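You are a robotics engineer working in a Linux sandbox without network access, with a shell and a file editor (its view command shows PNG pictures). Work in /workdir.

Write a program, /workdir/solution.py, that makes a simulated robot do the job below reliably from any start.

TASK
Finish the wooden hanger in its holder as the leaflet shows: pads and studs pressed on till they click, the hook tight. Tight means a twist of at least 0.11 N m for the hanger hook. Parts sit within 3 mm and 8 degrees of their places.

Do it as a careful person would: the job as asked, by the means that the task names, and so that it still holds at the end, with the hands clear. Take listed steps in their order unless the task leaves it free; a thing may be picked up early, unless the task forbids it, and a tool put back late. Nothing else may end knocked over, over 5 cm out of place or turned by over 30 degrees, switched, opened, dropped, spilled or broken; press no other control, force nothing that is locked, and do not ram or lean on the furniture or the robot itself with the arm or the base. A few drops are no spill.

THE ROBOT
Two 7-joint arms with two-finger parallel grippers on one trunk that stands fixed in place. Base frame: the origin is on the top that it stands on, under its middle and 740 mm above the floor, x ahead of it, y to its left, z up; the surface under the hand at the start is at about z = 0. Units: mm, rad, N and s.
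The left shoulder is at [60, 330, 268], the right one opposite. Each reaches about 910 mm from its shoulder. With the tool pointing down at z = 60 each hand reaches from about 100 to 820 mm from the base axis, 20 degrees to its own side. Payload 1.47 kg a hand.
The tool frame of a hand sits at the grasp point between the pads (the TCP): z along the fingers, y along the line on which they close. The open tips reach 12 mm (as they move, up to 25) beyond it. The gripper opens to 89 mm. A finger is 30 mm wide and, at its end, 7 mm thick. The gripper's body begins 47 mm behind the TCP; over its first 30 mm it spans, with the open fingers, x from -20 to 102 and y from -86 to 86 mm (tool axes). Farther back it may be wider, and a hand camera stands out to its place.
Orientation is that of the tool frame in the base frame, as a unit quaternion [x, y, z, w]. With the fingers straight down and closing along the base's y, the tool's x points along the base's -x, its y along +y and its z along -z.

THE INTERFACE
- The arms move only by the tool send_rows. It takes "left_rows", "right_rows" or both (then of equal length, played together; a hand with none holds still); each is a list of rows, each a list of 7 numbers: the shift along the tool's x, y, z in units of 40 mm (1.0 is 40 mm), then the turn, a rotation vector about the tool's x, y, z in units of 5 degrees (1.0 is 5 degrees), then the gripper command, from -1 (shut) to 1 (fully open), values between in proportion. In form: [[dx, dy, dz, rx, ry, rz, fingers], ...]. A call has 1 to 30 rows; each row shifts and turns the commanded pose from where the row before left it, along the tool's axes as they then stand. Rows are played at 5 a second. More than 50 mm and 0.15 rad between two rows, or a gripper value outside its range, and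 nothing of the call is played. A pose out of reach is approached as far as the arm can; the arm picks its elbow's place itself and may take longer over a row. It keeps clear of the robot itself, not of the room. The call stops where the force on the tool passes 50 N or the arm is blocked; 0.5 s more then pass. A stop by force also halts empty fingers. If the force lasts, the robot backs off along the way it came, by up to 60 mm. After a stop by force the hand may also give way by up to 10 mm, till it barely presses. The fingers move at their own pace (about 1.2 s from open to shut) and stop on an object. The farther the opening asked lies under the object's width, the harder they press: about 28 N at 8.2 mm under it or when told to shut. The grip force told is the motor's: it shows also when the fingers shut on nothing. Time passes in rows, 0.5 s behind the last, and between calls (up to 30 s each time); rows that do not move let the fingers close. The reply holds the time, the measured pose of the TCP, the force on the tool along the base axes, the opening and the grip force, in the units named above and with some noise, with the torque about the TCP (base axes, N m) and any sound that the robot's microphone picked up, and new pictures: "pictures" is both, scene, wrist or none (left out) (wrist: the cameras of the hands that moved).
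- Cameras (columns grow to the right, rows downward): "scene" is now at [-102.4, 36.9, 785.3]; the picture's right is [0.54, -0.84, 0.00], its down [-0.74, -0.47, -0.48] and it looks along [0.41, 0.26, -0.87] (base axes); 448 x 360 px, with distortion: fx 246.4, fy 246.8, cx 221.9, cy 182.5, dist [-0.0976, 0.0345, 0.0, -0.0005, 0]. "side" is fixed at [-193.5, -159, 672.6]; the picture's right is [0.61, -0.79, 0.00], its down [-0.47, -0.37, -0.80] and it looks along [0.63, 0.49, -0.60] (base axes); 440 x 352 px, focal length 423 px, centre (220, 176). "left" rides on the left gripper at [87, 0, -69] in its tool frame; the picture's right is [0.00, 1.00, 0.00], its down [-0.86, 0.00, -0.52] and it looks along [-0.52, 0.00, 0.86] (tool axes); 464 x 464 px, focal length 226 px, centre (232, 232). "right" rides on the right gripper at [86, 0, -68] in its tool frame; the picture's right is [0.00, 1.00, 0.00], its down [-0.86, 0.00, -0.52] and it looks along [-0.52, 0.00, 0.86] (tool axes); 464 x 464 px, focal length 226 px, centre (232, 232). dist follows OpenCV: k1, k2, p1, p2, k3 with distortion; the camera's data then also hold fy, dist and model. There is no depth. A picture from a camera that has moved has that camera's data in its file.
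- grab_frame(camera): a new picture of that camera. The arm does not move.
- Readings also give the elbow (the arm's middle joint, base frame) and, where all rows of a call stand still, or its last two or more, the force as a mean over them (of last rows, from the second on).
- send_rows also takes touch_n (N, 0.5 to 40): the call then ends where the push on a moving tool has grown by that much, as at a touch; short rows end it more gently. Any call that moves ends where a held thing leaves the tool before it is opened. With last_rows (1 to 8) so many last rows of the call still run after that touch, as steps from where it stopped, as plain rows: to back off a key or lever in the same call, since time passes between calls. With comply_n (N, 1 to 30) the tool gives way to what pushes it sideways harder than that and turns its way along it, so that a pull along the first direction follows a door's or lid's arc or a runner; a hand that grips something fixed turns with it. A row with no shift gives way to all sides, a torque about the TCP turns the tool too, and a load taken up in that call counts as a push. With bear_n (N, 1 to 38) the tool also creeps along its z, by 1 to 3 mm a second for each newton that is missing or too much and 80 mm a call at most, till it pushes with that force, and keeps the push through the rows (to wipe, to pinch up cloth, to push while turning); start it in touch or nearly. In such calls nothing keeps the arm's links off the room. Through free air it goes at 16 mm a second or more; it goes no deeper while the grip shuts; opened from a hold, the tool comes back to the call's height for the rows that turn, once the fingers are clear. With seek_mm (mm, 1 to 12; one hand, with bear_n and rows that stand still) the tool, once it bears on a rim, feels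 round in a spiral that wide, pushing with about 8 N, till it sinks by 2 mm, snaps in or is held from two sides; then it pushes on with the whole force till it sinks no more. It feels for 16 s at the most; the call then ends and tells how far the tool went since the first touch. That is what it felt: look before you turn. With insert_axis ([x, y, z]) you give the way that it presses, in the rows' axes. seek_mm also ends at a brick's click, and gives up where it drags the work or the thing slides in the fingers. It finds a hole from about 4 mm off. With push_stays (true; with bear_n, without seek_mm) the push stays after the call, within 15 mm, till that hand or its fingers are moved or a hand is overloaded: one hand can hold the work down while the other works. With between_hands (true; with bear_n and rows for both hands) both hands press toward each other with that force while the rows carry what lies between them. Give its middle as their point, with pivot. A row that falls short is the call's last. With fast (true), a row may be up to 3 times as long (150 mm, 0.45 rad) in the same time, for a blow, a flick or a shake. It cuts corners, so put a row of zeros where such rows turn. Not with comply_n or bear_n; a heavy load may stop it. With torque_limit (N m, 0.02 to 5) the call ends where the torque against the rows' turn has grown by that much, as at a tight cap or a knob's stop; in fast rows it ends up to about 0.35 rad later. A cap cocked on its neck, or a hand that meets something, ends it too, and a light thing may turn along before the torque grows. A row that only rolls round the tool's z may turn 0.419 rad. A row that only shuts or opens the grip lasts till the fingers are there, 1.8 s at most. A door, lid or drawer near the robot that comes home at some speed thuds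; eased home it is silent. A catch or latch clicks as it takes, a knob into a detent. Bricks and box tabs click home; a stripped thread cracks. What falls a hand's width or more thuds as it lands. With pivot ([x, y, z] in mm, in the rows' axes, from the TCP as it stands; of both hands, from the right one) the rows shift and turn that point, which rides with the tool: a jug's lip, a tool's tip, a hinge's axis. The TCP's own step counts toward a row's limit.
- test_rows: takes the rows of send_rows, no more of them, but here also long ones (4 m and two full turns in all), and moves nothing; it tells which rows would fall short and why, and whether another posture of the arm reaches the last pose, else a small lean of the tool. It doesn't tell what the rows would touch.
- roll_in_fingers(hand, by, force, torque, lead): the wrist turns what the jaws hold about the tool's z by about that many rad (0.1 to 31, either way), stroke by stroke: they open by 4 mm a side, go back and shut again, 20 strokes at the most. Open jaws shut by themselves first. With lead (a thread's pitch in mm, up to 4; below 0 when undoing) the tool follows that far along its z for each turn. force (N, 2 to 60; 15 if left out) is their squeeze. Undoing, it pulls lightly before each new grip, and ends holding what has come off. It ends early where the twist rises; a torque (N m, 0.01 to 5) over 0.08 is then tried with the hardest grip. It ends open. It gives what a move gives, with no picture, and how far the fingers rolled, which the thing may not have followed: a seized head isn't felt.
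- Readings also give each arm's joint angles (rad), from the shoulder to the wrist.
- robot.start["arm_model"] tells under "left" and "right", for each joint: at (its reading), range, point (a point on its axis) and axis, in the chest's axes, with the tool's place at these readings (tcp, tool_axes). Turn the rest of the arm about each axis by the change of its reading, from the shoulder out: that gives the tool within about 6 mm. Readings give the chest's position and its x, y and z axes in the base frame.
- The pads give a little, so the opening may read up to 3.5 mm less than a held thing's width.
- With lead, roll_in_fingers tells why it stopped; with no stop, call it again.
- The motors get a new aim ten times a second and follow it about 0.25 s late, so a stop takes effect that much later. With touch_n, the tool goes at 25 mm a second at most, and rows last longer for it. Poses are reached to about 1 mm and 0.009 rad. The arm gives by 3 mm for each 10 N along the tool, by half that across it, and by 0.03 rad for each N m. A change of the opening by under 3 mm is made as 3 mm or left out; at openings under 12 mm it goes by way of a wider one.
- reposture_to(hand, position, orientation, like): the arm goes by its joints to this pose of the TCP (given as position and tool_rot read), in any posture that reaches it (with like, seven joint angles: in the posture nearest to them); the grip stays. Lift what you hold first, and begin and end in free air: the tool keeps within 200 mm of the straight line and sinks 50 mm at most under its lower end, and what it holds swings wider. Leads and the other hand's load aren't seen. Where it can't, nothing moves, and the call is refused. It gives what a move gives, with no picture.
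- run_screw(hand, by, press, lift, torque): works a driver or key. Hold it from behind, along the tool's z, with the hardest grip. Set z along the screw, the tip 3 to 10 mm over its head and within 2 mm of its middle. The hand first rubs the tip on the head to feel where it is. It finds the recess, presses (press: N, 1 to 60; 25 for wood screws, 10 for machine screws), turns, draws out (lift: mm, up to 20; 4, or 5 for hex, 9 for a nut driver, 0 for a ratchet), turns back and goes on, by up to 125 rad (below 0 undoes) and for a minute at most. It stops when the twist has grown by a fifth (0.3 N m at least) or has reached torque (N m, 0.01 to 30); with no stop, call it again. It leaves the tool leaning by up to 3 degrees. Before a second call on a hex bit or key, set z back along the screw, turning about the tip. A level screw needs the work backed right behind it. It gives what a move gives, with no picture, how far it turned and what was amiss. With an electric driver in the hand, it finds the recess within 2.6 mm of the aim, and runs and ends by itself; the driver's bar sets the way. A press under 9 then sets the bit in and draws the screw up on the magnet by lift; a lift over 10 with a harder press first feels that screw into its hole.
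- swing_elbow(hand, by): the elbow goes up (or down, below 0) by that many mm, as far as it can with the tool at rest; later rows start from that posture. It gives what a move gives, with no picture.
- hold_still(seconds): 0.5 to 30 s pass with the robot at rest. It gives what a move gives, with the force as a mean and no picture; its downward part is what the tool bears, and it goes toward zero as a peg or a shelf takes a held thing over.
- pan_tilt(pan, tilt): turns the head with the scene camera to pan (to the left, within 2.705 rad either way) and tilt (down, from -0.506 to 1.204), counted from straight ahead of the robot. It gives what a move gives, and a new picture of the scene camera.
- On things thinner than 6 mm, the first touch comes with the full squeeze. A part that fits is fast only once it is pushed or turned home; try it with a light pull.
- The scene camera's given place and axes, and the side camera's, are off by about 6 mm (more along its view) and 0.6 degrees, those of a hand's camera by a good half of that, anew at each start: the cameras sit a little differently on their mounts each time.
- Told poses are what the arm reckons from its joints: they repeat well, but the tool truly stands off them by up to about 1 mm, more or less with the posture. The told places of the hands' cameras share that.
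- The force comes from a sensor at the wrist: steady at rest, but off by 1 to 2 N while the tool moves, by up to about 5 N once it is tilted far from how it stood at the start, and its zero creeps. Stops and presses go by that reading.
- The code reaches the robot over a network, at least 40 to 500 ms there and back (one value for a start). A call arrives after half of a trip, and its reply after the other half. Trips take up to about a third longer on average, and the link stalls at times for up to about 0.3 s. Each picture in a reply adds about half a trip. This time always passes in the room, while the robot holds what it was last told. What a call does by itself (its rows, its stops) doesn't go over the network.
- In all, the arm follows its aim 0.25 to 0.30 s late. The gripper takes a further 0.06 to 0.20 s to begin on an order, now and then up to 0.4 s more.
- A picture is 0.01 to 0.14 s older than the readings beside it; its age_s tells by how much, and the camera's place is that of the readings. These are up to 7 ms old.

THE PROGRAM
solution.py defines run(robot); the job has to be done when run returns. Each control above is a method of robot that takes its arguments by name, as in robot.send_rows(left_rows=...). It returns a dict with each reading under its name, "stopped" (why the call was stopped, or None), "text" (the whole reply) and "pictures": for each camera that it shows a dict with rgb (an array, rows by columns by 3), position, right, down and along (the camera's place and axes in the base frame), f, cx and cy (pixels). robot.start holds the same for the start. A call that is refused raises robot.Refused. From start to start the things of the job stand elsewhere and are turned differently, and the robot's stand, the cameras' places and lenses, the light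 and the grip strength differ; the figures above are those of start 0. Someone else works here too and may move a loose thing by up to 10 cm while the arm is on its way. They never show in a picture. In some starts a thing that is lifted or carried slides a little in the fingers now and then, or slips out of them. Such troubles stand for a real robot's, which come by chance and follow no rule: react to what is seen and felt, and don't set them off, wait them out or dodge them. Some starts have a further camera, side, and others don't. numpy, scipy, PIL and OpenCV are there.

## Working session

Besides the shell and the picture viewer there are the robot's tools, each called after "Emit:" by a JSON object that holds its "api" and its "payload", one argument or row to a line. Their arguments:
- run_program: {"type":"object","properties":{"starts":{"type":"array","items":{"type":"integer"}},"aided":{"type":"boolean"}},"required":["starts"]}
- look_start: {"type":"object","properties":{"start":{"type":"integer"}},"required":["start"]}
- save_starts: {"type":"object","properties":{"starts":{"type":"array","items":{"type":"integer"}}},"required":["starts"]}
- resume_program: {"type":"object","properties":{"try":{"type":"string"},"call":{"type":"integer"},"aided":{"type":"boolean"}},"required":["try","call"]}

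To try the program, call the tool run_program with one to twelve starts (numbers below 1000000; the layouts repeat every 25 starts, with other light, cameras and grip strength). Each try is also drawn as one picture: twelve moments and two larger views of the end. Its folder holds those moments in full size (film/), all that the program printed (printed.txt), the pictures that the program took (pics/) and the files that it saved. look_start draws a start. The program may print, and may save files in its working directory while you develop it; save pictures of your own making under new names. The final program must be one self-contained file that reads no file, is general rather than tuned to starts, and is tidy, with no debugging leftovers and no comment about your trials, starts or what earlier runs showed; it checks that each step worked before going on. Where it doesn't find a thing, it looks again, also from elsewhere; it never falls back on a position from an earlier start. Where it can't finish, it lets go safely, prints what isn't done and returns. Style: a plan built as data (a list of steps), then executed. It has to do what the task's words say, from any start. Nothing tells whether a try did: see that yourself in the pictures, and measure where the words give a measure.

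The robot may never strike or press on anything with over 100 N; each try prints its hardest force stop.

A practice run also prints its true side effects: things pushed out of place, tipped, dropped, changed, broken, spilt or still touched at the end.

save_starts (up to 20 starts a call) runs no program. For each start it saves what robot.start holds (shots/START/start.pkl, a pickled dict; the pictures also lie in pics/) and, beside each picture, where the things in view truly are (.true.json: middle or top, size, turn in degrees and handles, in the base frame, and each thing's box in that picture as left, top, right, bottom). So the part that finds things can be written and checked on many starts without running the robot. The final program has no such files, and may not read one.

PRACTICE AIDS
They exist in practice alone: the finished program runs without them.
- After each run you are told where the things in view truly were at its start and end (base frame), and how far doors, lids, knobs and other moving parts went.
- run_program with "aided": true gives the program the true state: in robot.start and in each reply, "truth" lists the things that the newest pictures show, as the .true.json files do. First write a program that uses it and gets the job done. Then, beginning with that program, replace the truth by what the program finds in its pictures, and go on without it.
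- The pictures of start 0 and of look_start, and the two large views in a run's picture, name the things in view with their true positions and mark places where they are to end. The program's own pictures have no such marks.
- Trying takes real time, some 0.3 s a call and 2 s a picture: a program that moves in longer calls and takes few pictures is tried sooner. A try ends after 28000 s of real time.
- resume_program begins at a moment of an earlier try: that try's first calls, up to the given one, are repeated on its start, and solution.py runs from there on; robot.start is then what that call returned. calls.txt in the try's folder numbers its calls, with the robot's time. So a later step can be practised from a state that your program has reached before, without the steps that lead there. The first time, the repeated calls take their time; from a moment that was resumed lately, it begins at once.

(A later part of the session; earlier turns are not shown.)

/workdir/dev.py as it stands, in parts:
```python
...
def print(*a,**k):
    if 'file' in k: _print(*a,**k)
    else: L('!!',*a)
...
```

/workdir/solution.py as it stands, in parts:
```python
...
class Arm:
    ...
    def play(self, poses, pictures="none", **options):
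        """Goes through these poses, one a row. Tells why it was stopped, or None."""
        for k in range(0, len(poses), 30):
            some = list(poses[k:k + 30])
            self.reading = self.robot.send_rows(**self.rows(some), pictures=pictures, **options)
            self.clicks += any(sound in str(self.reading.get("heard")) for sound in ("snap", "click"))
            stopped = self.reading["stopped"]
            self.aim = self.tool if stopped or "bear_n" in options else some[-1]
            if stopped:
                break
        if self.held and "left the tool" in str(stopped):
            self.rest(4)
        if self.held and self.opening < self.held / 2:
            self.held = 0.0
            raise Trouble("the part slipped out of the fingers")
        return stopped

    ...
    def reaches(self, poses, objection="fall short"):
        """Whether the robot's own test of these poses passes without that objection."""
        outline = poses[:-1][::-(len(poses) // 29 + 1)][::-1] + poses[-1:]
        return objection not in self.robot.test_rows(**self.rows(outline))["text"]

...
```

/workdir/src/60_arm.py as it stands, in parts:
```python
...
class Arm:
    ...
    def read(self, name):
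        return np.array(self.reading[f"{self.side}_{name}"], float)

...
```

Emit:
{"api": "run_program", "payload": {
  "starts": [77,78,79,80,81,82,83,86,87,88,89,90]
}}

```text
start 77: the program ran to its end; ended at 1352 s after 625 calls; force stops 0; side effects: none; picture: runs/048_start77/film.png
truly, at the start (base frame, mm): size ring middle [248.0, 516.0, 8.0], turned 63.0 degrees; shoulder pad middle [329.0, 240.0, 15.0], turned -118.0 degrees; strap stud middle [318.0, 51.0, 8.0], turned 163.0 degrees; shoulder pad middle [274.0, 334.0, 15.0], turned -175.0 degrees; strap stud middle [381.0, 356.0, 8.0], turned -8.0 degrees; hanger hook middle [238.0, 245.0, 7.0], turned -122.0 degrees; small wooden hanger middle [438.0, 290.0, 75.0], turned -104.0 degrees; hanger leaflet middle [599.0, 153.0, 133.0], turned -106.0 degrees; small blue t-shirt middle [322.0, -226.0, 24.0], its own corners (two of the hem, then the upper outer ends) [[311.0, -200.0, 2.0], [281.0, -147.0, 3.0], [303.0, -143.0, 4.0], [366.0, -282.0, 1.0]], the middle of its top edge [358.0, -111.0, 2.0], 26% lying open
truly, at the end (base frame, mm): size ring middle [437.0, 290.0, 118.0], turned -76.0 degrees; shoulder pad middle [407.0, 170.0, 53.0], turned 76.0 degrees; strap stud middle [421.0, 225.0, 91.0], turned 42.0 degrees; shoulder pad middle [468.0, 410.0, 53.0], turned -105.0 degrees; strap stud middle [454.0, 355.0, 91.0], turned 111.0 degrees; hanger hook middle [438.0, 290.0, 167.0], turned -104.0 degrees; folded orange t-shirt middle [214.0, -552.0, 30.0], turned -103.0 degrees; folded white t-shirt middle [220.0, -559.0, 10.0], turned -105.0 degrees; small blue t-shirt middle [322.0, -226.0, 24.0], its own corners (two of the hem, then the upper outer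 ends) [[311.0, -200.0, 2.0], [281.0, -147.0, 3.0], [303.0, -143.0, 4.0], [366.0, -282.0, 1.0]], the middle of its top edge [358.0, -111.0, 2.0], 26% lying open
screw the hook tight: the part slipped out of the fingers
screw the hook tight: the part slipped out of the fingers
screw the hook tight: the part slipped out of the fingers
The hanger is finished.

start 78: the program ran to its end; ended at 1192 s after 594 calls; force stops 0; side effects: none; picture: runs/048_start78/film.png
truly, at the start (base frame, mm): size ring middle [373.0, 156.0, 8.0], turned 67.0 degrees; shoulder pad middle [348.0, 317.0, 15.0], turned -119.0 degrees; strap stud middle [279.0, 244.0, 8.0], turned 35.0 degrees; shoulder pad middle [189.0, 236.0, 15.0], turned 9.0 degrees; strap stud middle [280.0, 303.0, 8.0], turned -91.0 degrees; hanger hook middle [442.0, 372.0, 41.0], turned 112.0 degrees; small wooden hanger middle [466.0, 259.0, 75.0], turned -102.0 degrees; hanger leaflet middle [663.0, 170.0, 133.0], turned -105.0 degrees; small blue t-shirt middle [370.0, -261.0, 24.0], its own corners (two of the hem, then the upper outer ends) [[358.0, -236.0, 2.0], [326.0, -184.0, 3.0], [348.0, -180.0, 4.0], [416.0, -316.0, 1.0]], the middle of its top edge [401.0, -146.0, 2.0], 26% lying open
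truly, at the end (base frame, mm): size ring middle [467.0, 260.0, 118.0], turned 12.0 degrees; shoulder pad middle [492.0, 381.0, 53.0], turned -102.0 degrees; strap stud middle [453.0, 194.0, 91.0], turned 133.0 degrees; shoulder pad middle [441.0, 138.0, 53.0], turned -102.0 degrees; strap stud middle [480.0, 325.0, 91.0], turned 88.0 degrees; hanger hook middle [467.0, 259.0, 167.0], turned -101.0 degrees; folded orange t-shirt middle [275.0, -591.0, 30.0], turned -100.0 degrees; small blue t-shirt middle [370.0, -261.0, 24.0], its own corners (two of the hem, then the upper outer ends) [[358.0, -236.0, 2.0], [326.0, -184.0, 3.0], [348.0, -180.0, 4.0], [416.0, -316.0, 1.0]], the middle of its top edge [401.0, -146.0, 2.0], 26% lying open; folded white t-shirt middle [280.0, -598.0, 10.0], turned -103.0 degrees
press on the left stud: the stud stopped 23.0 mm above home
press on the right stud: the part slipped out of the fingers
press on the right stud: the stud stopped 17.8 mm above home
press on the right stud: the stud stopped 18.2 mm above home
The hanger is finished.

start 79: the program ran to its end; ended at 1531 s after 812 calls; force stops 0; side effects: none; picture: runs/048_start79/film.png
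truly, at the start (base frame, mm): size ring middle [228.0, 480.0, 8.0], turned -55.0 degrees; shoulder pad middle [298.0, 326.0, 15.0], turned -144.0 degrees; strap stud middle [298.0, 433.0, 8.0], turned 20.0 degrees; shoulder pad middle [391.0, 144.0, 15.0], turned 45.0 degrees; strap stud middle [288.0, 152.0, 8.0], turned -31.0 degrees; hanger hook middle [269.0, 588.0, 7.0], turned 95.0 degrees; small blue t-shirt middle [404.0, -133.0, 24.0], its own corners (two of the hem, then the upper outer ends) [[388.0, -110.0, 2.0], [349.0, -63.0, 3.0], [371.0, -56.0, 4.0], [457.0, -182.0, 1.0]], the middle of its top edge [419.0, -15.0, 2.0], 26% lying open
truly, at the end (base frame, mm): size ring middle [429.0, 395.0, 118.0], turned -162.0 degrees; shoulder pad middle [438.0, 519.0, 53.0], turned -94.0 degrees; strap stud middle [424.0, 329.0, 91.0], turned -12.0 degrees; shoulder pad middle [420.0, 272.0, 53.0], turned -94.0 degrees; strap stud middle [434.0, 462.0, 91.0], turned -55.0 degrees; hanger hook middle [429.0, 395.0, 167.0], turned -94.0 degrees; folded orange t-shirt middle [354.0, -473.0, 30.0], turned -93.0 degrees; folded white t-shirt middle [360.0, -480.0, 10.0], turned -95.0 degrees; small blue t-shirt middle [404.0, -133.0, 24.0], its own corners (two of the hem, then the upper outer ends) [[388.0, -110.0, 2.0], [349.0, -63.0, 3.0], [371.0, -56.0, 4.0], [457.0, -182.0, 1.0]], the middle of its top edge [419.0, -15.0, 2.0], 26% lying open; cedar block middle [137.0, -673.0, 9.0], turned -102.0 degrees
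press on the left stud: the part slipped out of the fingers
press on the left stud: the stud is not where it was
press on the left stud: the part slipped out of the fingers
press on the right stud: the part slipped out of the fingers
press on the right stud: the stud is not on its pin
screw the hook tight: the part slipped out of the fingers
The hanger is finished.

start 80: the program ran to its end; ended at 1128 s after 529 calls; force stops 0; side effects: none; picture: runs/048_start80/film.png
truly, at the start (base frame, mm): size ring middle [309.0, 401.0, 8.0], turned 20.0 degrees; shoulder pad middle [292.0, 155.0, 15.0], turned -75.0 degrees; strap stud middle [237.0, 80.0, 8.0], turned -147.0 degrees; shoulder pad middle [255.0, 279.0, 15.0], turned -141.0 degrees; strap stud middle [207.0, 527.0, 8.0], turned 169.0 degrees; hanger hook middle [381.0, 362.0, 7.0], turned -27.0 degrees; small wooden hanger middle [417.0, 271.0, 75.0], turned -104.0 degrees; hanger leaflet middle [586.0, 217.0, 133.0], turned -100.0 degrees; small blue t-shirt middle [296.0, -244.0, 24.0], its own corners (two of the hem, then the upper outer ends) [[284.0, -218.0, 2.0], [255.0, -165.0, 3.0], [277.0, -161.0, 4.0], [339.0, -301.0, 1.0]], the middle of its top edge [332.0, -130.0, 2.0], 26% lying open
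truly, at the end (base frame, mm): size ring middle [417.0, 271.0, 118.0], turned -84.0 degrees; shoulder pad middle [385.0, 151.0, 53.0], turned -105.0 degrees; strap stud middle [400.0, 206.0, 91.0], turned 108.0 degrees; shoulder pad middle [448.0, 391.0, 53.0], turned 75.0 degrees; strap stud middle [434.0, 336.0, 91.0], turned 155.0 degrees; hanger hook middle [417.0, 271.0, 167.0], turned -104.0 degrees; small blue t-shirt middle [296.0, -244.0, 24.0], its own corners (two of the hem, then the upper outer ends) [[284.0, -218.0, 2.0], [255.0, -165.0, 3.0], [277.0, -161.0, 4.0], [339.0, -301.0, 1.0]], the middle of its top edge [332.0, -130.0, 2.0], 26% lying open; folded orange t-shirt middle [184.0, -568.0, 30.0], turned -103.0 degrees; folded white t-shirt middle [189.0, -576.0, 10.0], turned -106.0 degrees
press on the right stud: the fingers closed to 0.0 mm on the stud
The hanger is finished.

start 81: the program ran to its end; ended at 916 s after 493 calls; force stops 0; side effects: none; picture: runs/048_start81/film.png
truly, at the start (base frame, mm): size ring middle [357.0, 301.0, 8.0], turned 165.0 degrees; shoulder pad middle [307.0, 686.0, 15.0], turned -161.0 degrees; strap stud middle [151.0, 605.0, 8.0], turned 130.0 degrees; shoulder pad middle [381.0, 245.0, 15.0], turned 112.0 degrees; strap stud middle [211.0, 641.0, 8.0], turned 96.0 degrees; hanger hook middle [363.0, 537.0, 7.0], turned -178.0 degrees; small blue t-shirt middle [417.0, -29.0, 24.0], its own corners (two of the hem, then the upper outer ends) [[401.0, -6.0, 2.0], [360.0, 39.0, 3.0], [381.0, 48.0, 4.0], [472.0, -75.0, 1.0]], the middle of its top edge [427.0, 91.0, 2.0], 26% lying open
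truly, at the end (base frame, mm): size ring middle [420.0, 500.0, 118.0], turned -106.0 degrees; shoulder pad middle [424.0, 624.0, 53.0], turned -92.0 degrees; strap stud middle [418.0, 433.0, 91.0], turned -33.0 degrees; shoulder pad middle [416.0, 376.0, 53.0], turned -92.0 degrees; strap stud middle [422.0, 567.0, 91.0], turned 6.0 degrees; hanger hook middle [420.0, 500.0, 167.0], turned -91.0 degrees; folded orange t-shirt middle [381.0, -370.0, 30.0], turned -90.0 degrees; folded white t-shirt middle [388.0, -376.0, 10.0], turned -93.0 degrees; cedar block middle [172.0, -579.0, 9.0], turned -99.0 degrees; wool soap middle [62.0, -576.0, 10.0], turned -85.0 degrees
The hanger is finished.

start 82: the program ran to its end; ended at 2238 s after 1027 calls; force stops 0; side effects: hg stud1 on the floor; picture: runs/048_start82/film.png
truly, at the start (base frame, mm): size ring middle [280.0, 299.0, 8.0], turned 162.0 degrees; shoulder pad middle [211.0, 188.0, 15.0], turned -2.0 degrees; strap stud middle [417.0, 252.0, 8.0], turned -122.0 degrees; shoulder pad middle [231.0, 316.0, 15.0], turned -2.0 degrees; strap stud middle [363.0, 52.0, 8.0], turned 34.0 degrees; hanger hook middle [332.0, 439.0, 7.0], turned -27.0 degrees; hanger leaflet middle [610.0, 101.0, 133.0], turned -112.0 degrees; small wooden hanger middle [467.0, 259.0, 75.0], turned -102.0 degrees; small blue t-shirt middle [367.0, -261.0, 24.0], its own corners (two of the hem, then the upper outer ends) [[354.0, -235.0, 2.0], [323.0, -183.0, 3.0], [345.0, -179.0, 4.0], [412.0, -316.0, 1.0]], the middle of its top edge [399.0, -145.0, 2.0], 26% lying open
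truly, at the end (base frame, mm): size ring middle [280.0, 299.0, 8.0], turned 162.0 degrees; shoulder pad middle [211.0, 188.0, 15.0], turned -2.0 degrees; strap stud middle [481.0, 324.0, 91.0], turned 70.0 degrees; shoulder pad middle [231.0, 316.0, 15.0], turned -2.0 degrees; strap stud middle [-36.0, 473.0, -732.0], turned 178.0 degrees; hanger hook middle [332.0, 439.0, 7.0], turned -27.0 degrees; folded orange t-shirt middle [268.0, -589.0, 30.0], turned -101.0 degrees; small blue t-shirt middle [367.0, -261.0, 24.0], its own corners (two of the hem, then the upper outer ends) [[354.0, -235.0, 2.0], [323.0, -183.0, 3.0], [345.0, -179.0, 4.0], [412.0, -316.0, 1.0]], the middle of its top edge [399.0, -145.0, 2.0], 26% lying open; folded white t-shirt middle [273.0, -597.0, 10.0], turned -104.0 degrees
press on the left stud: the part slipped out of the fingers
press on the right stud: the stud is not on its pin
press on the right stud: the stud is not where it was
press on the right stud: found no stud that the fingers can get at
press on the right stud: found no stud that the fingers can get at
press on the right stud: found no stud that the fingers can get at
press on the right stud: found no stud that the fingers can get at
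press on the right stud: found no stud that the fingers can get at
press on the right stud: found no stud that the fingers can get at
press on the right stud: found no stud that the fingers can get at
press on the right stud: found no stud that the fingers can get at
press on the right stud: found no stud that the fingers can get at
press on the right stud: found no stud that the fingers can get at
press on the right stud: found no stud that the fingers can get at
press on the right stud: found no stud that the fingers can get at
press on the right stud: found no stud that the fingers can get at
press on the right stud: found no stud that the fingers can get at
press on the right stud: found no stud that the fingers can get at
press on the right stud: found no stud that the fingers can get at
press on the right stud: found no stud that the fingers can get at
press on the right stud: found no stud that the fingers can get at
press on the right stud: found no stud that the fingers can get at
press on the right stud: found no stud that the fingers can get at
Stopped: could not press on the right stud
Not done: press on the right stud; press on the left pad; press on the right pad; slip the size ring over the post; screw the hook tight

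start 83: the program ran to its end; ended at 1070 s after 515 calls; force stops 0; side effects: none; picture: runs/048_start83/film.png
truly, at the start (base frame, mm): size ring middle [333.0, 240.0, 8.0], turned -45.0 degrees; shoulder pad middle [358.0, 358.0, 15.0], turned -30.0 degrees; strap stud middle [238.0, 377.0, 8.0], turned -76.0 degrees; shoulder pad middle [254.0, 227.0, 15.0], turned 138.0 degrees; strap stud middle [236.0, 85.0, 8.0], turned -44.0 degrees; hanger hook middle [415.0, 447.0, 7.0], turned 46.0 degrees; hanger leaflet middle [601.0, 180.0, 133.0], turned -92.0 degrees; small wooden hanger middle [424.0, 227.0, 75.0], turned -104.0 degrees; small blue t-shirt middle [306.0, -288.0, 24.0], its own corners (two of the hem, then the upper outer ends) [[294.0, -263.0, 2.0], [264.0, -209.0, 3.0], [287.0, -206.0, 4.0], [349.0, -345.0, 1.0]], the middle of its top edge [342.0, -174.0, 2.0], 26% lying open
truly, at the end (base frame, mm): size ring middle [423.0, 227.0, 118.0], turned -28.0 degrees; shoulder pad middle [454.0, 347.0, 53.0], turned -105.0 degrees; strap stud middle [440.0, 292.0, 91.0], turned 48.0 degrees; shoulder pad middle [393.0, 107.0, 53.0], turned 76.0 degrees; strap stud middle [407.0, 162.0, 91.0], turned -57.0 degrees; hanger hook middle [424.0, 227.0, 167.0], turned -104.0 degrees; small blue t-shirt middle [306.0, -288.0, 24.0], its own corners (two of the hem, then the upper outer ends) [[294.0, -263.0, 2.0], [264.0, -209.0, 3.0], [287.0, -206.0, 4.0], [349.0, -345.0, 1.0]], the middle of its top edge [342.0, -174.0, 2.0], 26% lying open; folded orange t-shirt middle [196.0, -613.0, 30.0], turned -103.0 degrees; folded white t-shirt middle [201.0, -621.0, 10.0], turned -105.0 degrees
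The hanger is finished.

start 86: the program ran to its end; ended at 1013 s after 476 calls; force stops 0; side effects: none; picture: runs/048_start86/film.png
truly, at the start (base frame, mm): size ring middle [392.0, 345.0, 8.0], turned 76.0 degrees; shoulder pad middle [439.0, 27.0, 15.0], turned -16.0 degrees; strap stud middle [367.0, 83.0, 8.0], turned 69.0 degrees; shoulder pad middle [175.0, 122.0, 15.0], turned 129.0 degrees; strap stud middle [284.0, 154.0, 8.0], turned 89.0 degrees; hanger hook middle [318.0, 346.0, 7.0], turned -146.0 degrees; small wooden hanger middle [460.0, 233.0, 75.0], turned -101.0 degrees; hanger leaflet middle [634.0, 92.0, 133.0], turned -105.0 degrees
truly, at the end (base frame, mm): size ring middle [460.0, 234.0, 118.0], turned -20.0 degrees; shoulder pad middle [484.0, 355.0, 53.0], turned 79.0 degrees; strap stud middle [447.0, 168.0, 91.0], turned -38.0 degrees; shoulder pad middle [436.0, 112.0, 53.0], turned 79.0 degrees; strap stud middle [473.0, 299.0, 91.0], turned 141.0 degrees; hanger hook middle [460.0, 233.0, 167.0], turned -101.0 degrees; small blue t-shirt middle [371.0, -288.0, 24.0], its own corners (two of the hem, then the upper outer ends) [[358.0, -264.0, 2.0], [325.0, -212.0, 3.0], [347.0, -207.0, 4.0], [417.0, -343.0, 1.0]], the middle of its top edge [400.0, -172.0, 2.0], 26% lying open; folded orange t-shirt middle [279.0, -619.0, 30.0], turned -100.0 degrees; folded white t-shirt middle [285.0, -627.0, 10.0], turned -102.0 degrees
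press on the left pad: the fingers closed to 0.0 mm on the pad
press on the left pad: the part slipped out of the fingers
The hanger is finished.

start 87: the program ran to its end; ended at 1288 s after 670 calls; force stops 0; side effects: none; picture: runs/048_start87/film.png
truly, at the start (base frame, mm): size ring middle [283.0, 339.0, 8.0], turned -1.0 degrees; shoulder pad middle [256.0, 273.0, 15.0], turned 74.0 degrees; strap stud middle [242.0, 144.0, 8.0], turned -118.0 degrees; shoulder pad middle [283.0, 434.0, 15.0], turned -36.0 degrees; strap stud middle [197.0, 393.0, 8.0], turned 42.0 degrees; hanger hook middle [155.0, 209.0, 7.0], turned 132.0 degrees; hanger leaflet middle [543.0, 141.0, 133.0], turned -96.0 degrees; small wooden hanger middle [365.0, 281.0, 75.0], turned -98.0 degrees
truly, at the end (base frame, mm): size ring middle [365.0, 281.0, 118.0], turned -76.0 degrees; shoulder pad middle [346.0, 158.0, 53.0], turned -99.0 degrees; strap stud middle [355.0, 214.0, 91.0], turned -163.0 degrees; shoulder pad middle [383.0, 403.0, 53.0], turned 81.0 degrees; strap stud middle [375.0, 347.0, 91.0], turned -174.0 degrees; hanger hook middle [365.0, 280.0, 167.0], turned -98.0 degrees; folded orange t-shirt middle [224.0, -579.0, 30.0], turned -97.0 degrees; small blue t-shirt middle [300.0, -244.0, 24.0], its own corners (two of the hem, then the upper outer ends) [[286.0, -220.0, 2.0], [251.0, -170.0, 3.0], [273.0, -164.0, 4.0], [349.0, -296.0, 1.0]], the middle of its top edge [324.0, -127.0, 2.0], 26% lying open; folded white t-shirt middle [230.0, -586.0, 10.0], turned -100.0 degrees
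press on the right stud: the part slipped out of the fingers
press on the right stud: the stud is not where it was
slip the size ring over the post: the fingers closed to 0.0 mm on the size ring
The hanger is finished.

start 88: the program ran to its end; ended at 1089 s after 600 calls; force stops 0; side effects: none; picture: runs/048_start88/film.png
truly, at the start (base frame, mm): size ring middle [442.0, 96.0, 8.0], turned 15.0 degrees; shoulder pad middle [187.0, 501.0, 15.0], turned -121.0 degrees; strap stud middle [348.0, 324.0, 8.0], turned -71.0 degrees; shoulder pad middle [259.0, 279.0, 15.0], turned 175.0 degrees; strap stud middle [188.0, 355.0, 8.0], turned -62.0 degrees; hanger hook middle [296.0, 413.0, 7.0], turned 18.0 degrees; small blue t-shirt middle [408.0, -197.0, 24.0], its own corners (two of the hem, then the upper outer ends) [[391.0, -174.0, 2.0], [352.0, -127.0, 3.0], [373.0, -119.0, 4.0], [461.0, -244.0, 1.0]], the middle of its top edge [421.0, -77.0, 2.0], 26% lying open; hanger leaflet middle [615.0, 297.0, 133.0], turned -95.0 degrees; small wooden hanger middle [423.0, 332.0, 75.0], turned -93.0 degrees
truly, at the end (base frame, mm): size ring middle [423.0, 332.0, 118.0], turned -28.0 degrees; shoulder pad middle [416.0, 208.0, 53.0], turned 87.0 degrees; strap stud middle [427.0, 399.0, 91.0], turned 85.0 degrees; shoulder pad middle [430.0, 456.0, 53.0], turned -93.0 degrees; strap stud middle [419.0, 265.0, 91.0], turned -139.0 degrees; hanger hook middle [423.0, 332.0, 167.0], turned -93.0 degrees; folded orange t-shirt middle [364.0, -537.0, 30.0], turned -92.0 degrees; folded white t-shirt middle [370.0, -544.0, 10.0], turned -94.0 degrees; small blue t-shirt middle [408.0, -197.0, 24.0], its own corners (two of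 the hem, then the upper outer ends) [[391.0, -174.0, 2.0], [352.0, -127.0, 3.0], [373.0, -119.0, 4.0], [461.0, -244.0, 1.0]], the middle of its top edge [421.0, -77.0, 2.0], 26% lying open
press on the left stud: the part slipped out of the fingers
The hanger is finished.

start 89: the program ran to its end; ended at 913 s after 473 calls; force stops 0; side effects: none; picture: runs/048_start89/film.png
truly, at the start (base frame, mm): size ring middle [382.0, 369.0, 8.0], turned -175.0 degrees; shoulder pad middle [349.0, 287.0, 15.0], turned 178.0 degrees; strap stud middle [206.0, 443.0, 8.0], turned -92.0 degrees; shoulder pad middle [281.0, 329.0, 15.0], turned 170.0 degrees; strap stud middle [411.0, 450.0, 8.0], turned 152.0 degrees; hanger hook middle [356.0, 452.0, 7.0], turned 156.0 degrees; small blue t-shirt middle [374.0, -134.0, 24.0], its own corners (two of the hem, then the upper outer ends) [[360.0, -109.0, 2.0], [327.0, -58.0, 3.0], [349.0, -53.0, 4.0], [421.0, -187.0, 1.0]], the middle of its top edge [401.0, -17.0, 2.0], 26% lying open; small wooden hanger middle [454.0, 389.0, 75.0], turned -100.0 degrees; hanger leaflet middle [633.0, 312.0, 133.0], turned -99.0 degrees
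truly, at the end (base frame, mm): size ring middle [454.0, 389.0, 118.0], turned 103.0 degrees; shoulder pad middle [475.0, 511.0, 53.0], turned -101.0 degrees; strap stud middle [442.0, 323.0, 91.0], turned -162.0 degrees; shoulder pad middle [432.0, 267.0, 53.0], turned 80.0 degrees; strap stud middle [465.0, 455.0, 91.0], turned 22.0 degrees; hanger hook middle [454.0, 389.0, 167.0], turned -100.0 degrees; folded orange t-shirt middle [288.0, -466.0, 30.0], turned -99.0 degrees; folded white t-shirt middle [294.0, -473.0, 10.0], turned -101.0 degrees; small blue t-shirt middle [374.0, -134.0, 24.0], its own corners (two of the hem, then the upper outer ends) [[360.0, -109.0, 2.0], [327.0, -58.0, 3.0], [349.0, -53.0, 4.0], [421.0, -187.0, 1.0]], the middle of its top edge [401.0, -17.0, 2.0], 26% lying open
press on the right pad: the pad does not lie as it seemed to
The hanger is finished.

start 90: the program ran to its end; ended at 356 s after 182 calls; force stops 0; side effects: none; picture: runs/048_start90/film.png
truly, at the start (base frame, mm): size ring middle [144.0, 481.0, 8.0], turned 131.0 degrees; shoulder pad middle [251.0, 233.0, 15.0], turned -144.0 degrees; strap stud middle [406.0, 486.0, 8.0], turned -56.0 degrees; shoulder pad middle [259.0, 387.0, 15.0], turned -61.0 degrees; strap stud middle [201.0, 298.0, 8.0], turned 63.0 degrees; hanger hook middle [165.0, 162.0, 7.0], turned -122.0 degrees; small blue t-shirt middle [417.0, -172.0, 24.0], its own corners (two of the hem, then the upper outer ends) [[397.0, -153.0, 2.0], [350.0, -113.0, 3.0], [370.0, -102.0, 4.0], [477.0, -211.0, 1.0]], the middle of its top edge [410.0, -53.0, 2.0], 26% lying open; small wooden hanger middle [346.0, 352.0, 75.0], turned -83.0 degrees; hanger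 leaflet middle [555.0, 382.0, 133.0], turned -87.0 degrees
truly, at the end (base frame, mm): size ring middle [144.0, 481.0, 8.0], turned 131.0 degrees; shoulder pad middle [251.0, 233.0, 15.0], turned -144.0 degrees; strap stud middle [338.0, 428.0, 91.0], turned -128.0 degrees; shoulder pad middle [259.0, 387.0, 15.0], turned -61.0 degrees; strap stud middle [201.0, 298.0, 8.0], turned 63.0 degrees; hanger hook middle [165.0, 162.0, 7.0], turned -122.0 degrees; folded orange t-shirt middle [428.0, -515.0, 30.0], turned -82.0 degrees; folded white t-shirt middle [436.0, -521.0, 10.0], turned -85.0 degrees; small blue t-shirt middle [417.0, -172.0, 24.0], its own corners (two of the hem, then the upper outer ends) [[397.0, -153.0, 2.0], [350.0, -113.0, 3.0], [370.0, -102.0, 4.0], [477.0, -211.0, 1.0]], the middle of its top edge [410.0, -53.0, 2.0], 26% lying open
Stopped: the stud does not click
Not done: press on the left stud; press on the right stud; press on the left pad; press on the right pad; slip the size ring over the post; screw the hook tight
```

```bash
cd /workdir; cp solution.py final_047.py; tail -62 runs/048_start90/calls.txt | sed 's/ s / /; s/send_rows/s/; s/test_rows/T/' | tr '\n' ';'; echo; ls runs/048_start90/pics | tail -8; ls runs/048_start90; grep -l -E "not on its pin|above home|does not click|turned in the" runs/0[2-4]*/log.txt | tr '\n' ' '; cat stress.py
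```

```text
121 238.0 s;122 238.2 T;123 240.3 s;124 240.6 T;125 241.5 s;126 243.1 s;127 246.0 s;128 249.2 s;129 251.2 s;130 253.3 s;131 253.6 T;132 260.4 s;133 261.9 s;134 263.1 swing_elbow;135 264.2 s;136 264.4 T;137 265.6 s;138 268.8 s;139 270.6 s;140 287.9 s;141 290.2 s;142 292.5 s;143 293.6 s;144 295.8 s;145 296.9 s;146 299.3 s;147 302.1 s;148 303.5 s;149 304.8 s;150 306.2 s;151 307.6 s;152 308.9 s;153 310.2 s;154 311.8 s;155 314.0 s;156 315.1 s;157 317.1 s;158 318.4 s;159 319.8 s;160 321.1 s;161 322.5 s;162 323.9 s;163 325.2 s;164 326.6 s;165 328.7 s;166 329.8 s;167 331.6 s;168 333.0 s;169 334.3 s;170 335.7 s;171 337.0 s;172 338.4 s;173 339.7 s;174 341.1 s;175 343.2 s;176 345.3 s;177 345.6 T;178 346.7 s;179 347.0 T;180 353.7 s;181 354.9 s;182 356.0 s;
138_left.json
138_left.png
142_left.json
142_left.png
145_left.json
145_left.png
150_left.json
150_left.png
calls.txt
film
film.png
pics
printed.txt
solution.py
runs/029_start11/log.txt runs/030_start18/log.txt runs/030_start19/log.txt runs/031_start25/log.txt runs/031_start27/log.txt runs/031_start35/log.txt runs/032_start44/log.txt runs/032_start45/log.txt runs/034_start55/log.txt runs/035_start59/log.txt 
# ======================= practice only: lets parts fall near the hanger to exercise the recovery
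_rng=[None]; _drops={}
_drive=Arm.drive
def _dropping(self,poses):
    j=_job[0]; ld=j and j.worker.load
    if _rng[0] is None: _rng[0]=np.random.default_rng(int(abs(self.robot.start['pictures']['scene']['position'][0])*1000)+SEED)
    if self.side=='left' and self.held and ld and ld.grip.purpose==FIT and _drops.get(ld.part.kind.name,0)<2 and _rng[0].random()<0.8:
        P=np.array(poses)[:,:3,3]; loc=apply(inverse(j.world.hanger),P); near=np.flatnonzero((abs(loc[:,0])<200)&(abs(loc[:,1])<80))
        if len(near):
            _drops[ld.part.kind.name]=_drops.get(ld.part.kind.name,0)+1
            k=int(_rng[0].choice(near)); _drive(self,poses[:k+1]); held,self.held=self.held,0
            self.asked=held+14; self.rest(3); L('  DROP',ld.part.kind.name,loc[k]); self.asked,self.held=0,held; self.rest(8)
    return _drive(self,poses)
Arm.drive=_dropping
SEED=2
```

```bash
cd /workdir && cat > probe.py <<'E'
import numpy as np, pickle
from scipy.spatial.transform import Rotation
def run(robot):
    r=robot.start
    print(r['text'][:330].replace('\n',' | '), r['stopped'])
    g=robot.grab_frame(camera='left')
    R=Rotation.from_quat(r['left_tool_rot']).as_matrix(); p=np.array(r['left_position'])
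    for t in g.get('truth',[]):
        if np.linalg.norm(np.array(t['centre'])-p)<60: print(t['name'],t['centre'],t['yaw'],t['tilt'],'tool frame',((np.array(t['centre'])-p)@R).round(1))
    print('tool x',R[:,0].round(2))
    pickle.dump(dict(r,pictures=g['pictures'],truth=g.get('truth')),open('probe.pkl','wb'))
E
cp probe.py solution.py; for f in 030_start18 030_start19 031_start25 031_start27 031_start35 032_start44 032_start45 034_start55 035_start59; do echo == $f; grep -B7 -E "not on its pin|above home|does not click|turned in the" runs/$f/log.txt | grep -v -E "^ see|^t=" | cut -c1-130; done
```

```text
== 030_start18
  held 53 [393.5 327.3 244.9] 4.0 ([394.0, 320.0, 200.0], -82.0, 2)
    touc2.5 [-0.4  0.2 33. ] F [-0.1  0.7  0.4] o 4.0  
!! screw the hook tight: the hook stopped 33.0 mm above home
== 030_start19
  held 17 [400.1 492.1 162.5] 9.9 ([401.0, 486.0, 195.0], 19.0, 19)
    touc2.5 [0.3 0.3 2.8] F [-0.4 -0.1  0.2] o 9.9  
!! press on the left stud: the stud is not on its pin
== 031_start25
  held 32 [431.7 124.6 162.6] 8.2 ([433.0, 128.0, 197.0], -29.0, 21)
!! press on the right stud: the stud has turned in the fingers
== 031_start27
  held 62 [438.2 290.5 245. ] 4.0 ([438.0, 286.0, 200.0], -94.0, 3)
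    touc2.5 [ 0.5  0.9 33.4] F [-0.2 -0.3  0.4] o 4.0  
!! screw the hook tight: the hook stopped 33.4 mm above home
== 031_start35
  held 32 [228.4 500.  163. ] 14.8 ([231.0, 497.0, 138.0], 5.0, 14)
    touc2.5 [-0.2  0.7 18.2] F [0.1 0.4 0.8] o 14.8  
!! press on the left stud: the stud stopped 18.2 mm above home
== 032_start44
  held 17 [400.2 493.1 162.7] 14.8 ([402.0, 488.0, 137.0], 26.0, 14)
    touc2.5 [-0.5  0.5 18. ] F [-0.3 -0.3  0.6] o 14.8  
!! press on the left stud: the stud stopped 18.0 mm above home
== 032_start45
  held 47 [368.6 436.3 163. ] 14.7 ([367.0, 438.0, 137.0], -174.0, 14)
    touc2.5 [-0.8 -0.  18.4] F [-0.4 -0.3  1.1] o 14.7  
!! press on the left stud: the stud stopped 18.4 mm above home
== 034_start55
  held 101 [447.1 391.5 124.6] 35.9 ([446.0, 388.0, 97.0], -104.0, 1)
    touc2.5 [-0.  -0.2 19. ] F [ 0.  -0.7  0.1] o 35.9  
!! press on the left pad: the pad stopped 19.0 mm above home
  held 105 [447.4 391.7 124.8] 35.9 ([446.0, 389.0, 96.0], -105.0, 1)
    touc2.5 [-0.5  0.1 19.8] F [-0.2 -0.4  1.7] o 35.9  
!! press on the left pad: the pad stopped 19.8 mm above home
    touc2.5 [-0.2 -0.  10.8] F [ 0.3 -0.7  0.2] o 35.9  
  held 109 [446.8 390.2 125. ] 38.4 ([447.0, 390.0, 104.0], -106.0, 17)
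    touc2.5 [ 0.7 -0.  19.9] F [-0.2 -1.1  0.3] o 38.4  
!! press on the left pad: the pad stopped 19.9 mm above home
  held 113 [447.3 391.  124.8] 38.4 ([447.0, 390.0, 104.0], -106.0, 16)
    touc2.5 [ 0.  -0.1 19.2] F [-0.2 -1.2  0.5] o 38.4  
!! press on the left pad: the pad stopped 19.2 mm above home
  held 117 [447.9 391.  124.7] 38.0 ([447.0, 389.0, 103.0], -106.0, 20)
    touc2.5 [ 0.6  0.4 22.6] F [ 0.  -0.7 -0.6] o 38.0  
!! press on the left pad: the pad stopped 22.6 mm above home
  held 121 [447.  390.8 124.7] 37.6 ([447.0, 389.0, 103.0], -106.0, 20)
    touc2.5 [ 0.5 -0.1 23.6] F [-0.4 -1.1  0.2] o 37.6  
!! press on the left pad: the pad stopped 23.6 mm above home
  held 125 [447.5 390.9 125.2] 37.6 ([447.0, 390.0, 104.0], -106.0, 19)
    touc2.5 [ 0.1 -0.1 22.4] F [-0.3 -1.1  0.1] o 37.6  
!! press on the left pad: the pad stopped 22.4 mm above home
  held 129 [447.2 391.1 125.1] 38.0 ([447.0, 390.0, 103.0], -106.0, 21)
    touc2.5 [ 0.8  0.6 23.6] F [-0.7 -1.5  0.6] o 38.0  
!! press on the left pad: the pad stopped 23.6 mm above home
  held 133 [447.2 390.6 125.2] 38.0 ([447.0, 389.0, 103.0], -106.0, 22)
    touc2.5 [ 0.5 -0.4 23.8] F [-0.3 -1.5  0.3] o 38.0  
!! press on the left pad: the pad stopped 23.8 mm above home
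  held 137 [447.9 390.9 124.7] 37.6 ([447.0, 390.0, 103.0], -106.0, 23)
    touc2.5 [ 0.3  0.1 23.7] F [-0.1 -1.3  0.8] o 37.6  
!! press on the left pad: the pad stopped 23.7 mm above home
  held 141 [446.8 391.1 125.2] 37.6 ([446.0, 390.0, 103.0], -106.0, 23)
    touc2.5 [ 0.1 -0.4 24.5] F [ 0.4 -0.4 -0.6] o 37.6  
!! press on the left pad: the pad stopped 24.5 mm above home
== 035_start59
  held 148 [348.8 407.3 245.3] 4.0 ([352.0, 396.0, 195.0], -77.0, 4)
    touc2.5 [ 0.1 -0.5 27.8] F [ 0.3 -0.2  1.3] o 4.0   
!! screw the hook tight: the hook stopped 27.8 mm above home
```

Emit:
{"api": "resume_program", "payload": {
  "try": "048_start90",
  "call": 137,
  "aided": true
}}

```text
start 90: the program ran to its end; ended at 266 s after 1 calls; force stops 0; side effects: hg stud0 is still touched; picture: runs/049_start90/film.png
truly, at the start (base frame, mm): size ring middle [144.0, 481.0, 8.0], turned 131.0 degrees; shoulder pad middle [251.0, 233.0, 15.0], turned -144.0 degrees; strap stud middle [406.0, 486.0, 8.0], turned -56.0 degrees; shoulder pad middle [259.0, 387.0, 15.0], turned -61.0 degrees; strap stud middle [201.0, 298.0, 8.0], turned 63.0 degrees; hanger hook middle [165.0, 162.0, 7.0], turned -122.0 degrees; small blue t-shirt middle [417.0, -172.0, 24.0], its own corners (two of the hem, then the upper outer ends) [[397.0, -153.0, 2.0], [350.0, -113.0, 3.0], [370.0, -102.0, 4.0], [477.0, -211.0, 1.0]], the middle of its top edge [410.0, -53.0, 2.0], 26% lying open; small wooden hanger middle [346.0, 352.0, 75.0], turned -83.0 degrees; hanger leaflet middle [555.0, 382.0, 133.0], turned -87.0 degrees
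truly, at the end (base frame, mm): size ring middle [144.0, 481.0, 8.0], turned 131.0 degrees; shoulder pad middle [251.0, 233.0, 15.0], turned -144.0 degrees; strap stud middle [339.0, 429.0, 138.0], turned -128.0 degrees; shoulder pad middle [259.0, 387.0, 15.0], turned -61.0 degrees; strap stud middle [201.0, 298.0, 8.0], turned 63.0 degrees; hanger hook middle [165.0, 162.0, 7.0], turned -122.0 degrees; small wooden hanger middle [346.0, 352.0, 75.0], turned -83.0 degrees; hanger leaflet middle [555.0, 382.0, 133.0], turned -87.0 degrees; folded orange t-shirt middle [428.0, -515.0, 30.0], turned -82.0 degrees; folded white t-shirt middle [436.0, -521.0, 10.0], turned -85.0 degrees; small blue t-shirt middle [417.0, -172.0, 24.0], its own corners (two of the hem, then the upper outer ends) [[397.0, -153.0, 2.0], [350.0, -113.0, 3.0], [370.0, -102.0, 4.0], [477.0, -211.0, 1.0]], the middle of its top edge [410.0, -53.0, 2.0], 26% lying open
time_s: 265.6 | left_position: [338.1, 417.9, 163.0] | left_tool_rot: [0.666, 0.746, 0.002, -0.001] | left_wrist_force: [-0.3, -0.4, -0.2] | left_mean force: [-0.13, -0.33, -0.27] | left_ft_torque: [0.07, -0.04, -0.01] | left_opening: 14.8 | left_grasp_force: 27.3 | left_joint angles: [-0.668, -0.586, 0.36, 2.735, 0.234, 0.972, 1.183] | left_elbo None
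strap stud [339.0, 429.0, 138.0] -128.0 14 tool frame [10.8  2.1 25. ]
tool x [-0.11  0.99  0.  ]
```

```bash
cd /workdir && cat runs/048_start82/pics/$(ls runs/048_start82/pics | grep json | sed -n 20p) | tr -d ' \n' | cut -c1-500; echo; python3 - <<'E'
import json,glob,numpy as np
calls=[l.split() for l in open('runs/048_start82/calls.txt')]
calls=[c for c in calls if c and c[0].isdigit()]
mov=[c for c in calls if c[3]!='test_rows']
for f in sorted(glob.glob('runs/048_start82/pics/*_left.json'))[:75]:
    j=json.load(open(f)); n=int(f.split('/')[-1][:3])
    print(n,mov[n-1][:2],np.round(j['position']).astype(int).tolist(),end=' | ')
print()
print(' '.join(f'{c[0]}:{float(c[1])-float(b[1]):.0f}' for b,c in zip(calls,calls[1:]) if float(c[1])-float(b[1])>7.5 and int(c[0])<450))
E
for b in 029 030 031 032 033 034 035 036 044; do echo $b $(ls -d runs/${b}_* | wc -l) $(grep -l "slipped" runs/${b}_*/log.txt | wc -l); done
```

```text
{"position":[221.2,95.1,393.4],"right":[-0.5353,0.8446,-0.0054],"down":[0.6799,0.4347,0.5905],"along":[0.5011,0.3125,-0.807],"f":225.5,"cx":232.0,"cy":232.0,"age_s":0.025}

0 ['1027', '2237.9'] [323, 525, 422] | 11 ['15', '24.9'] [90, 674, 411] | 16 ['21', '32.2'] [319, 548, 417] | 21 ['27', '40.4'] [397, 301, 417] | 28 ['36', '59.5'] [279, 70, 416] | 33 ['43', '74.8'] [183, 86, 392] | 38 ['50', '85.2'] [230, 301, 399] | 46 ['60', '136.9'] [175, 567, 392] | 51 ['67', '152.3'] [484, 322, 281] | 55 ['71', '161.4'] [532, 242, 281] | 59 ['77', '171.3'] [452, 194, 280] | 63 ['81', '180.0'] [404, 248, 281] | 69 ['89', '192.0'] [447, 199, 175] | 76 ['97', '205.1'] [348, 370, 122] | 85 ['108', '223.4'] [485, 223, 152] | 100 ['128', '248.3'] [318, 90, 417] | 100 ['128', '248.3'] [221, 95, 393] | 101 ['129', '249.7'] [246, 323, 400] | 101 ['129', '249.7']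 [153, 590, 392] | 102 ['130', '252.6'] [128, 653, 412] | 102 ['130', '252.6'] [333, 507, 416] | 103 ['131', '255.6'] [378, 263, 416] | 103 ['131', '255.6'] [237, 57, 417] | 104 ['132', '257.7'] [142, 83, 393] | 104 ['132', '257.7'] [210, 282, 401] | 105 ['133', '259.7'] [192, 543, 392] | 105 ['133', '259.7'] [90, 674, 411] | 106 ['134', '260.8'] [319, 548, 417] | 106 ['134', '260.8'] [398, 300, 417] | 106 ['134', '260.8'] [286, 110, 175] | 107 ['135', '261.8'] [278, 71, 416] | 107 ['135', '261.8'] [182, 87, 392] | 108 ['137', '265.6'] [229, 301, 400] | 108 ['137', '265.6'] [176, 566, 394] | 109 ['138', '267.0'] [344, -10, 122] | 123 ['158', '300.6'] [351, 90, 192] | 144 ['184', '347.2'] [344, 262, 126] | 148 ['189', '355.5'] [350, 140, 189] | 154 ['197', '368.6'] [352, 209, 156] | 170 ['217', '398.1'] [387, 374, 159] | 174 ['223', '407.8'] [449, 224, 158] | 177 ['226', '415.2'] [508, 407, 154] | 180 ['229', '420.2'] [406, 271, 123] | 186 ['235', '429.9'] [357, 337, 152] | 207 ['262', '475.4'] [375, 248, 174] | 210 ['266', '480.9'] [476, 160, 122] | 218 ['277', '495.5'] [326, 162, 192] | 238 ['302', '535.9'] [378, 278, 126] | 241 ['307', '540.9'] [446, 161, 127] | 247 ['314', '555.4'] [395, 160, 156] | 277 ['351', '616.5'] [459, 148, 121] | 282 ['357', '624.6'] [376, 59, 185] | 287 ['364', '635.4'] [439, 90, 152] | 305 ['387', '701.6'] [406, 55, 175] | 309 ['392', '709.0'] [380, 186, 122] | 316 ['400', '718.2'] [345, 17, 192] | 335 ['424', '786.2'] [345, 156, 126] | 338 ['427', '789.3'] [463, 88, 127] | 342 ['433', '799.4'] [441, -75, 127] | 348 ['440', '814.5'] [411, -33, 155] | 371 ['469', '882.8'] [433, 116, 229] | 375 ['474', '896.1'] [499, 22, 162] | 378 ['478', '931.1'] [648, 194, 291] | 385 ['487', '942.5'] [2, 698, 411] | 389 ['491', '946.6'] [276, 628, 416] | 393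 ['496', '952.6'] [423, 388, 417] | 399 ['504', '964.6'] [358, 114, 417] | 403 ['509', '977.9'] [262, 108, 392] | 408 ['515', '1015.7'] [259, 349, 401] | 415 ['524', '1026.8'] [129, 611, 392] | 421 ['532', '1038.6'] [164, 630, 412] | 424 ['536', '1044.3'] [340, 465, 416] | 428 ['541', '1057.2'] [355, 228, 416] | 434 ['548', '1096.5'] [196, 50, 416] | 439 ['555', '1105.0'] [104, 88, 392] | 
51:30 372:31 407:31 442:31
029 6 1
030 7 3
031 12 5
032 12 7
033 2 2
034 8 8
035 8 8
036 1 0
044 12 2
```

```bash
cd /workdir && cat > cl.py <<'E'
import sys
calls=[l.split() for l in open(f'runs/{sys.argv[1]}/calls.txt')]
calls=[c for c in calls if c and c[0].isdigit()]
o=[]
for b,c in zip(calls,calls[1:]):
    n=int(c[0])
    if int(sys.argv[2])<=n<=int(sys.argv[3]):
        o.append((f'[{n}]' if n%10==0 else '')+{'test_rows':'T','swing_elbow':'E','reposture_to':'R'}.get(c[3],f'{float(c[1])-float(b[1]):.1f}'))
print(' '.join(o))
E
python3 cl.py 048_start82 170 375; echo;  python3 cl.py 048_start90 120 160
```

```text
[170]1.8 2.0 T 1.5 E 0.9 T 3.5 0.8 2.0 [180]T 2.2 2.3 E 1.6 T 0.8 1.4 2.8 3.1 [190]2.2 2.1 T 2.3 2.2 T 1.1 3.0 2.7 1.0 [200]1.7 2.0 T 1.3 0.9 T 2.8 0.9 1.8 T [210]2.1 1.0 T 0.9 1.4 2.9 3.0 1.9 2.0 T [220]5.2 1.1 T 1.1 3.0 2.8 1.6 2.1 1.8 1.1 [230]2.2 2.5 1.2 1.3 1.2 1.3 1.7 2.0 T 5.6 [240]0.9 T 2.2 1.1 1.0 0.9 4.6 T 1.7 T [250]0.9 1.5 2.8 3.0 1.9 2.1 T 1.8 T 1.1 [260]3.1 2.9 1.1 1.6 2.1 T 1.4 0.9 T 3.4 [270]0.9 2.0 T 2.2 2.3 1.0 T 0.8 1.3 2.9 [280]3.1 1.8 2.0 T 2.3 2.2 T 1.1 3.0 2.7 [290]1.1 1.7 2.0 T 1.3 0.8 T 2.9 0.9 T [300]3.2 E 0.9 1.8 T 2.0 T 0.9 1.5 2.8 [310]3.1 1.8 2.1 T 3.1 T 1.0 3.1 3.1 1.6 [320]2.1 1.8 1.1 1.0 2.1 3.1 2.0 T 1.2 0.9 [330]T 2.5 1.1 0.8 T 3.7 0.8 T 6.7 2.0 [340]E 2.4 0.9 E T 3.1 0.8 T 3.1 E [350]0.9 E T 3.1 E 1.1 0.8 E T 4.3 [360]0.8 T 3.3 E 0.9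 E T 6.6 4.4 E [370]1.2 0.8 E T 4.0 1.3

[120]1.0 1.9 T 2.1 T 0.9 1.6 2.9 3.2 2.0 [130]2.1 T 6.8 1.5 E 1.1 T 1.2 3.2 1.8 [140]17.3 2.3 2.3 1.1 2.2 1.1 2.4 2.8 1.4 1.3 [150]1.4 1.4 1.3 1.3 1.6 2.2 1.1 2.0 1.3 1.4 [160]1.3
```

Emit:
{"api": "resume_program", "payload": {
  "try": "048_start82",
  "call": 316,
  "aided": true
}}

```text
start 82: the program ran to its end; ended at 557 s after 1 calls; force stops 0; side effects: hg stud1 is still touched; picture: runs/050_start82/film.png
truly, at the start (base frame, mm): size ring middle [280.0, 299.0, 8.0], turned 162.0 degrees; shoulder pad middle [211.0, 188.0, 15.0], turned -2.0 degrees; strap stud middle [417.0, 252.0, 8.0], turned -122.0 degrees; shoulder pad middle [231.0, 316.0, 15.0], turned -2.0 degrees; strap stud middle [363.0, 52.0, 8.0], turned 34.0 degrees; hanger hook middle [332.0, 439.0, 7.0], turned -27.0 degrees; hanger leaflet middle [610.0, 101.0, 133.0], turned -112.0 degrees; small wooden hanger middle [467.0, 259.0, 75.0], turned -102.0 degrees; small blue t-shirt middle [367.0, -261.0, 24.0], its own corners (two of the hem, then the upper outer ends) [[354.0, -235.0, 2.0], [323.0, -183.0, 3.0], [345.0, -179.0, 4.0], [412.0, -316.0, 1.0]], the middle of its top edge [399.0, -145.0, 2.0], 26% lying open
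truly, at the end (base frame, mm): size ring middle [280.0, 299.0, 8.0], turned 162.0 degrees; shoulder pad middle [211.0, 188.0, 15.0], turned -2.0 degrees; strap stud middle [481.0, 324.0, 91.0], turned 70.0 degrees; shoulder pad middle [231.0, 316.0, 15.0], turned -2.0 degrees; strap stud middle [453.0, 193.0, 180.0], turned -1.0 degrees; hanger hook middle [332.0, 439.0, 7.0], turned -27.0 degrees; small wooden hanger middle [467.0, 259.0, 75.0], turned -102.0 degrees; hanger leaflet middle [610.0, 101.0, 133.0], turned -112.0 degrees; folded orange t-shirt middle [268.0, -589.0, 30.0], turned -101.0 degrees; small blue t-shirt middle [367.0, -261.0, 24.0], its own corners (two of the hem, then the upper outer ends) [[354.0, -235.0, 2.0], [323.0, -183.0, 3.0], [345.0, -179.0, 4.0], [412.0, -316.0, 1.0]], the middle of its top edge [399.0, -145.0, 2.0], 26% lying open; folded white t-shirt middle [273.0, -597.0, 10.0], turned -104.0 degrees
time_s: 556.5 | left_position: [453.5, 193.7, 162.9] | left_tool_rot: [-0.628, 0.778, -0.001, 0.0] | left_wrist_force: [0.0, -0.2, -0.7] | left_mean force: [0.04, -0.27, -0.54] | left_ft_torque: [0.03, -0.02, -0.01] | left_opening: 14.1 | left_grasp_force: 27.9 | left_joint angles: [0.049, -0.096, 0.281, 2.344, 0.037, 0.89, -1.478] | left_elbow:  None
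strap stud [453.0, 193.0, 180.0] -1.0 0 tool frame [  0.8   0.3 -17.1]
tool x [-0.21 -0.98  0.  ]
```

```bash
cd /workdir && cat > held.py <<'E'
import glob,pickle,re,numpy as np
from scipy.spatial.transform import Rotation
np.set_printoptions(suppress=True,precision=1,linewidth=200)
rows=[]
for d in sorted(glob.glob('runs/0[2-4]*')):
    try: lines=open(d+'/log.txt').read().split('\n')
    except: continue
    for l in lines:
        if l.startswith('  held'):
            n=int(l.split()[1])
            try: s=pickle.load(open(f'{d}/snap{n:03d}.pkl','rb'))
            except: continue
            if not s.get('load'): continue
            kind=s['load'][0]; R=Rotation.from_quat(s['left_tool_rot']).as_matrix(); p=np.array(s['left_position'])
            T=[t for t in s.get('truth',[]) if t['name'].split()[-1]==kind.split()[-1]]
            if not T: continue
            t=min(T,key=lambda t:np.linalg.norm(t['centre']-p))
            rows.append((kind,d,n,s['left_opening'],(np.array(t['centre'])-p)@R,t['tilt']))
pickle.dump(rows,open('held.pkl','wb'))
for kind in ('stud','pad','size ring','hook'):
    r=[x for x in rows if x[0]==kind]; off=np.array([x[4] for x in r]); m=np.median(off,0); ok=np.linalg.norm(off-m,axis=1)<3
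    op=np.array([x[3] for x in r])
    print(kind,len(r),'median',m,'sd',off[ok].std(0),'opening',np.percentile(op[ok],[0,2,50,98,100]))
    for x,o in zip(r,ok):
        if not o and not (x[1].endswith('034_start55') and x[2]>105): print('   ',x[1][5:],x[2],x[3],x[4]-m,x[5])
E
python3 held.py
```

```text
stud 152 median [ 0.6  0.  16.9] sd [0.7 0.4 0.6] opening [15.5 15.5 15.6 15.7 15.7]
    029_start11 24 14.9 [-0.6 -1.9  8.3] 14
    030_start19 17 9.9 [ -6.6   1.  -49.4] 19
    031_start25 32 8.2 [ -4.3  -0.5 -51.3] 21
    031_start35 32 14.8 [-4.2  1.7  8.1] 14
    032_start44 17 14.8 [-5.8  1.9  8.8] 14
    032_start45 47 14.7 [ 1.  -1.8  9.1] 14
pad 147 median [ 0.8  0.  17. ] sd [0.9 0.4 0.7] opening [35.8 35.8 36.  36.1 36.1]
    034_start55 101 35.9 [-4.2 -0.3 10.6] 1
    034_start55 105 35.9 [-3.8 -0.7 11.8] 1
size ring 66 median [ 0.5  0.1 19.4] sd [0.8 0.4 0.5] opening [20.3 20.4 21.6 22.1 22.1]
hook 60 median [-0.2 -0.1 23.1] sd [0.7 0.4 0.4] opening [3.8 3.8 4.  4.1 4.2]
    030_start18 53 4.0 [ 7.7  0.6 21.8] 2
    031_start27 62 4.0 [-4.5  0.1 21.9] 3
    035_start59 148 4.0 [11.9 -0.4 27.2] 4
```

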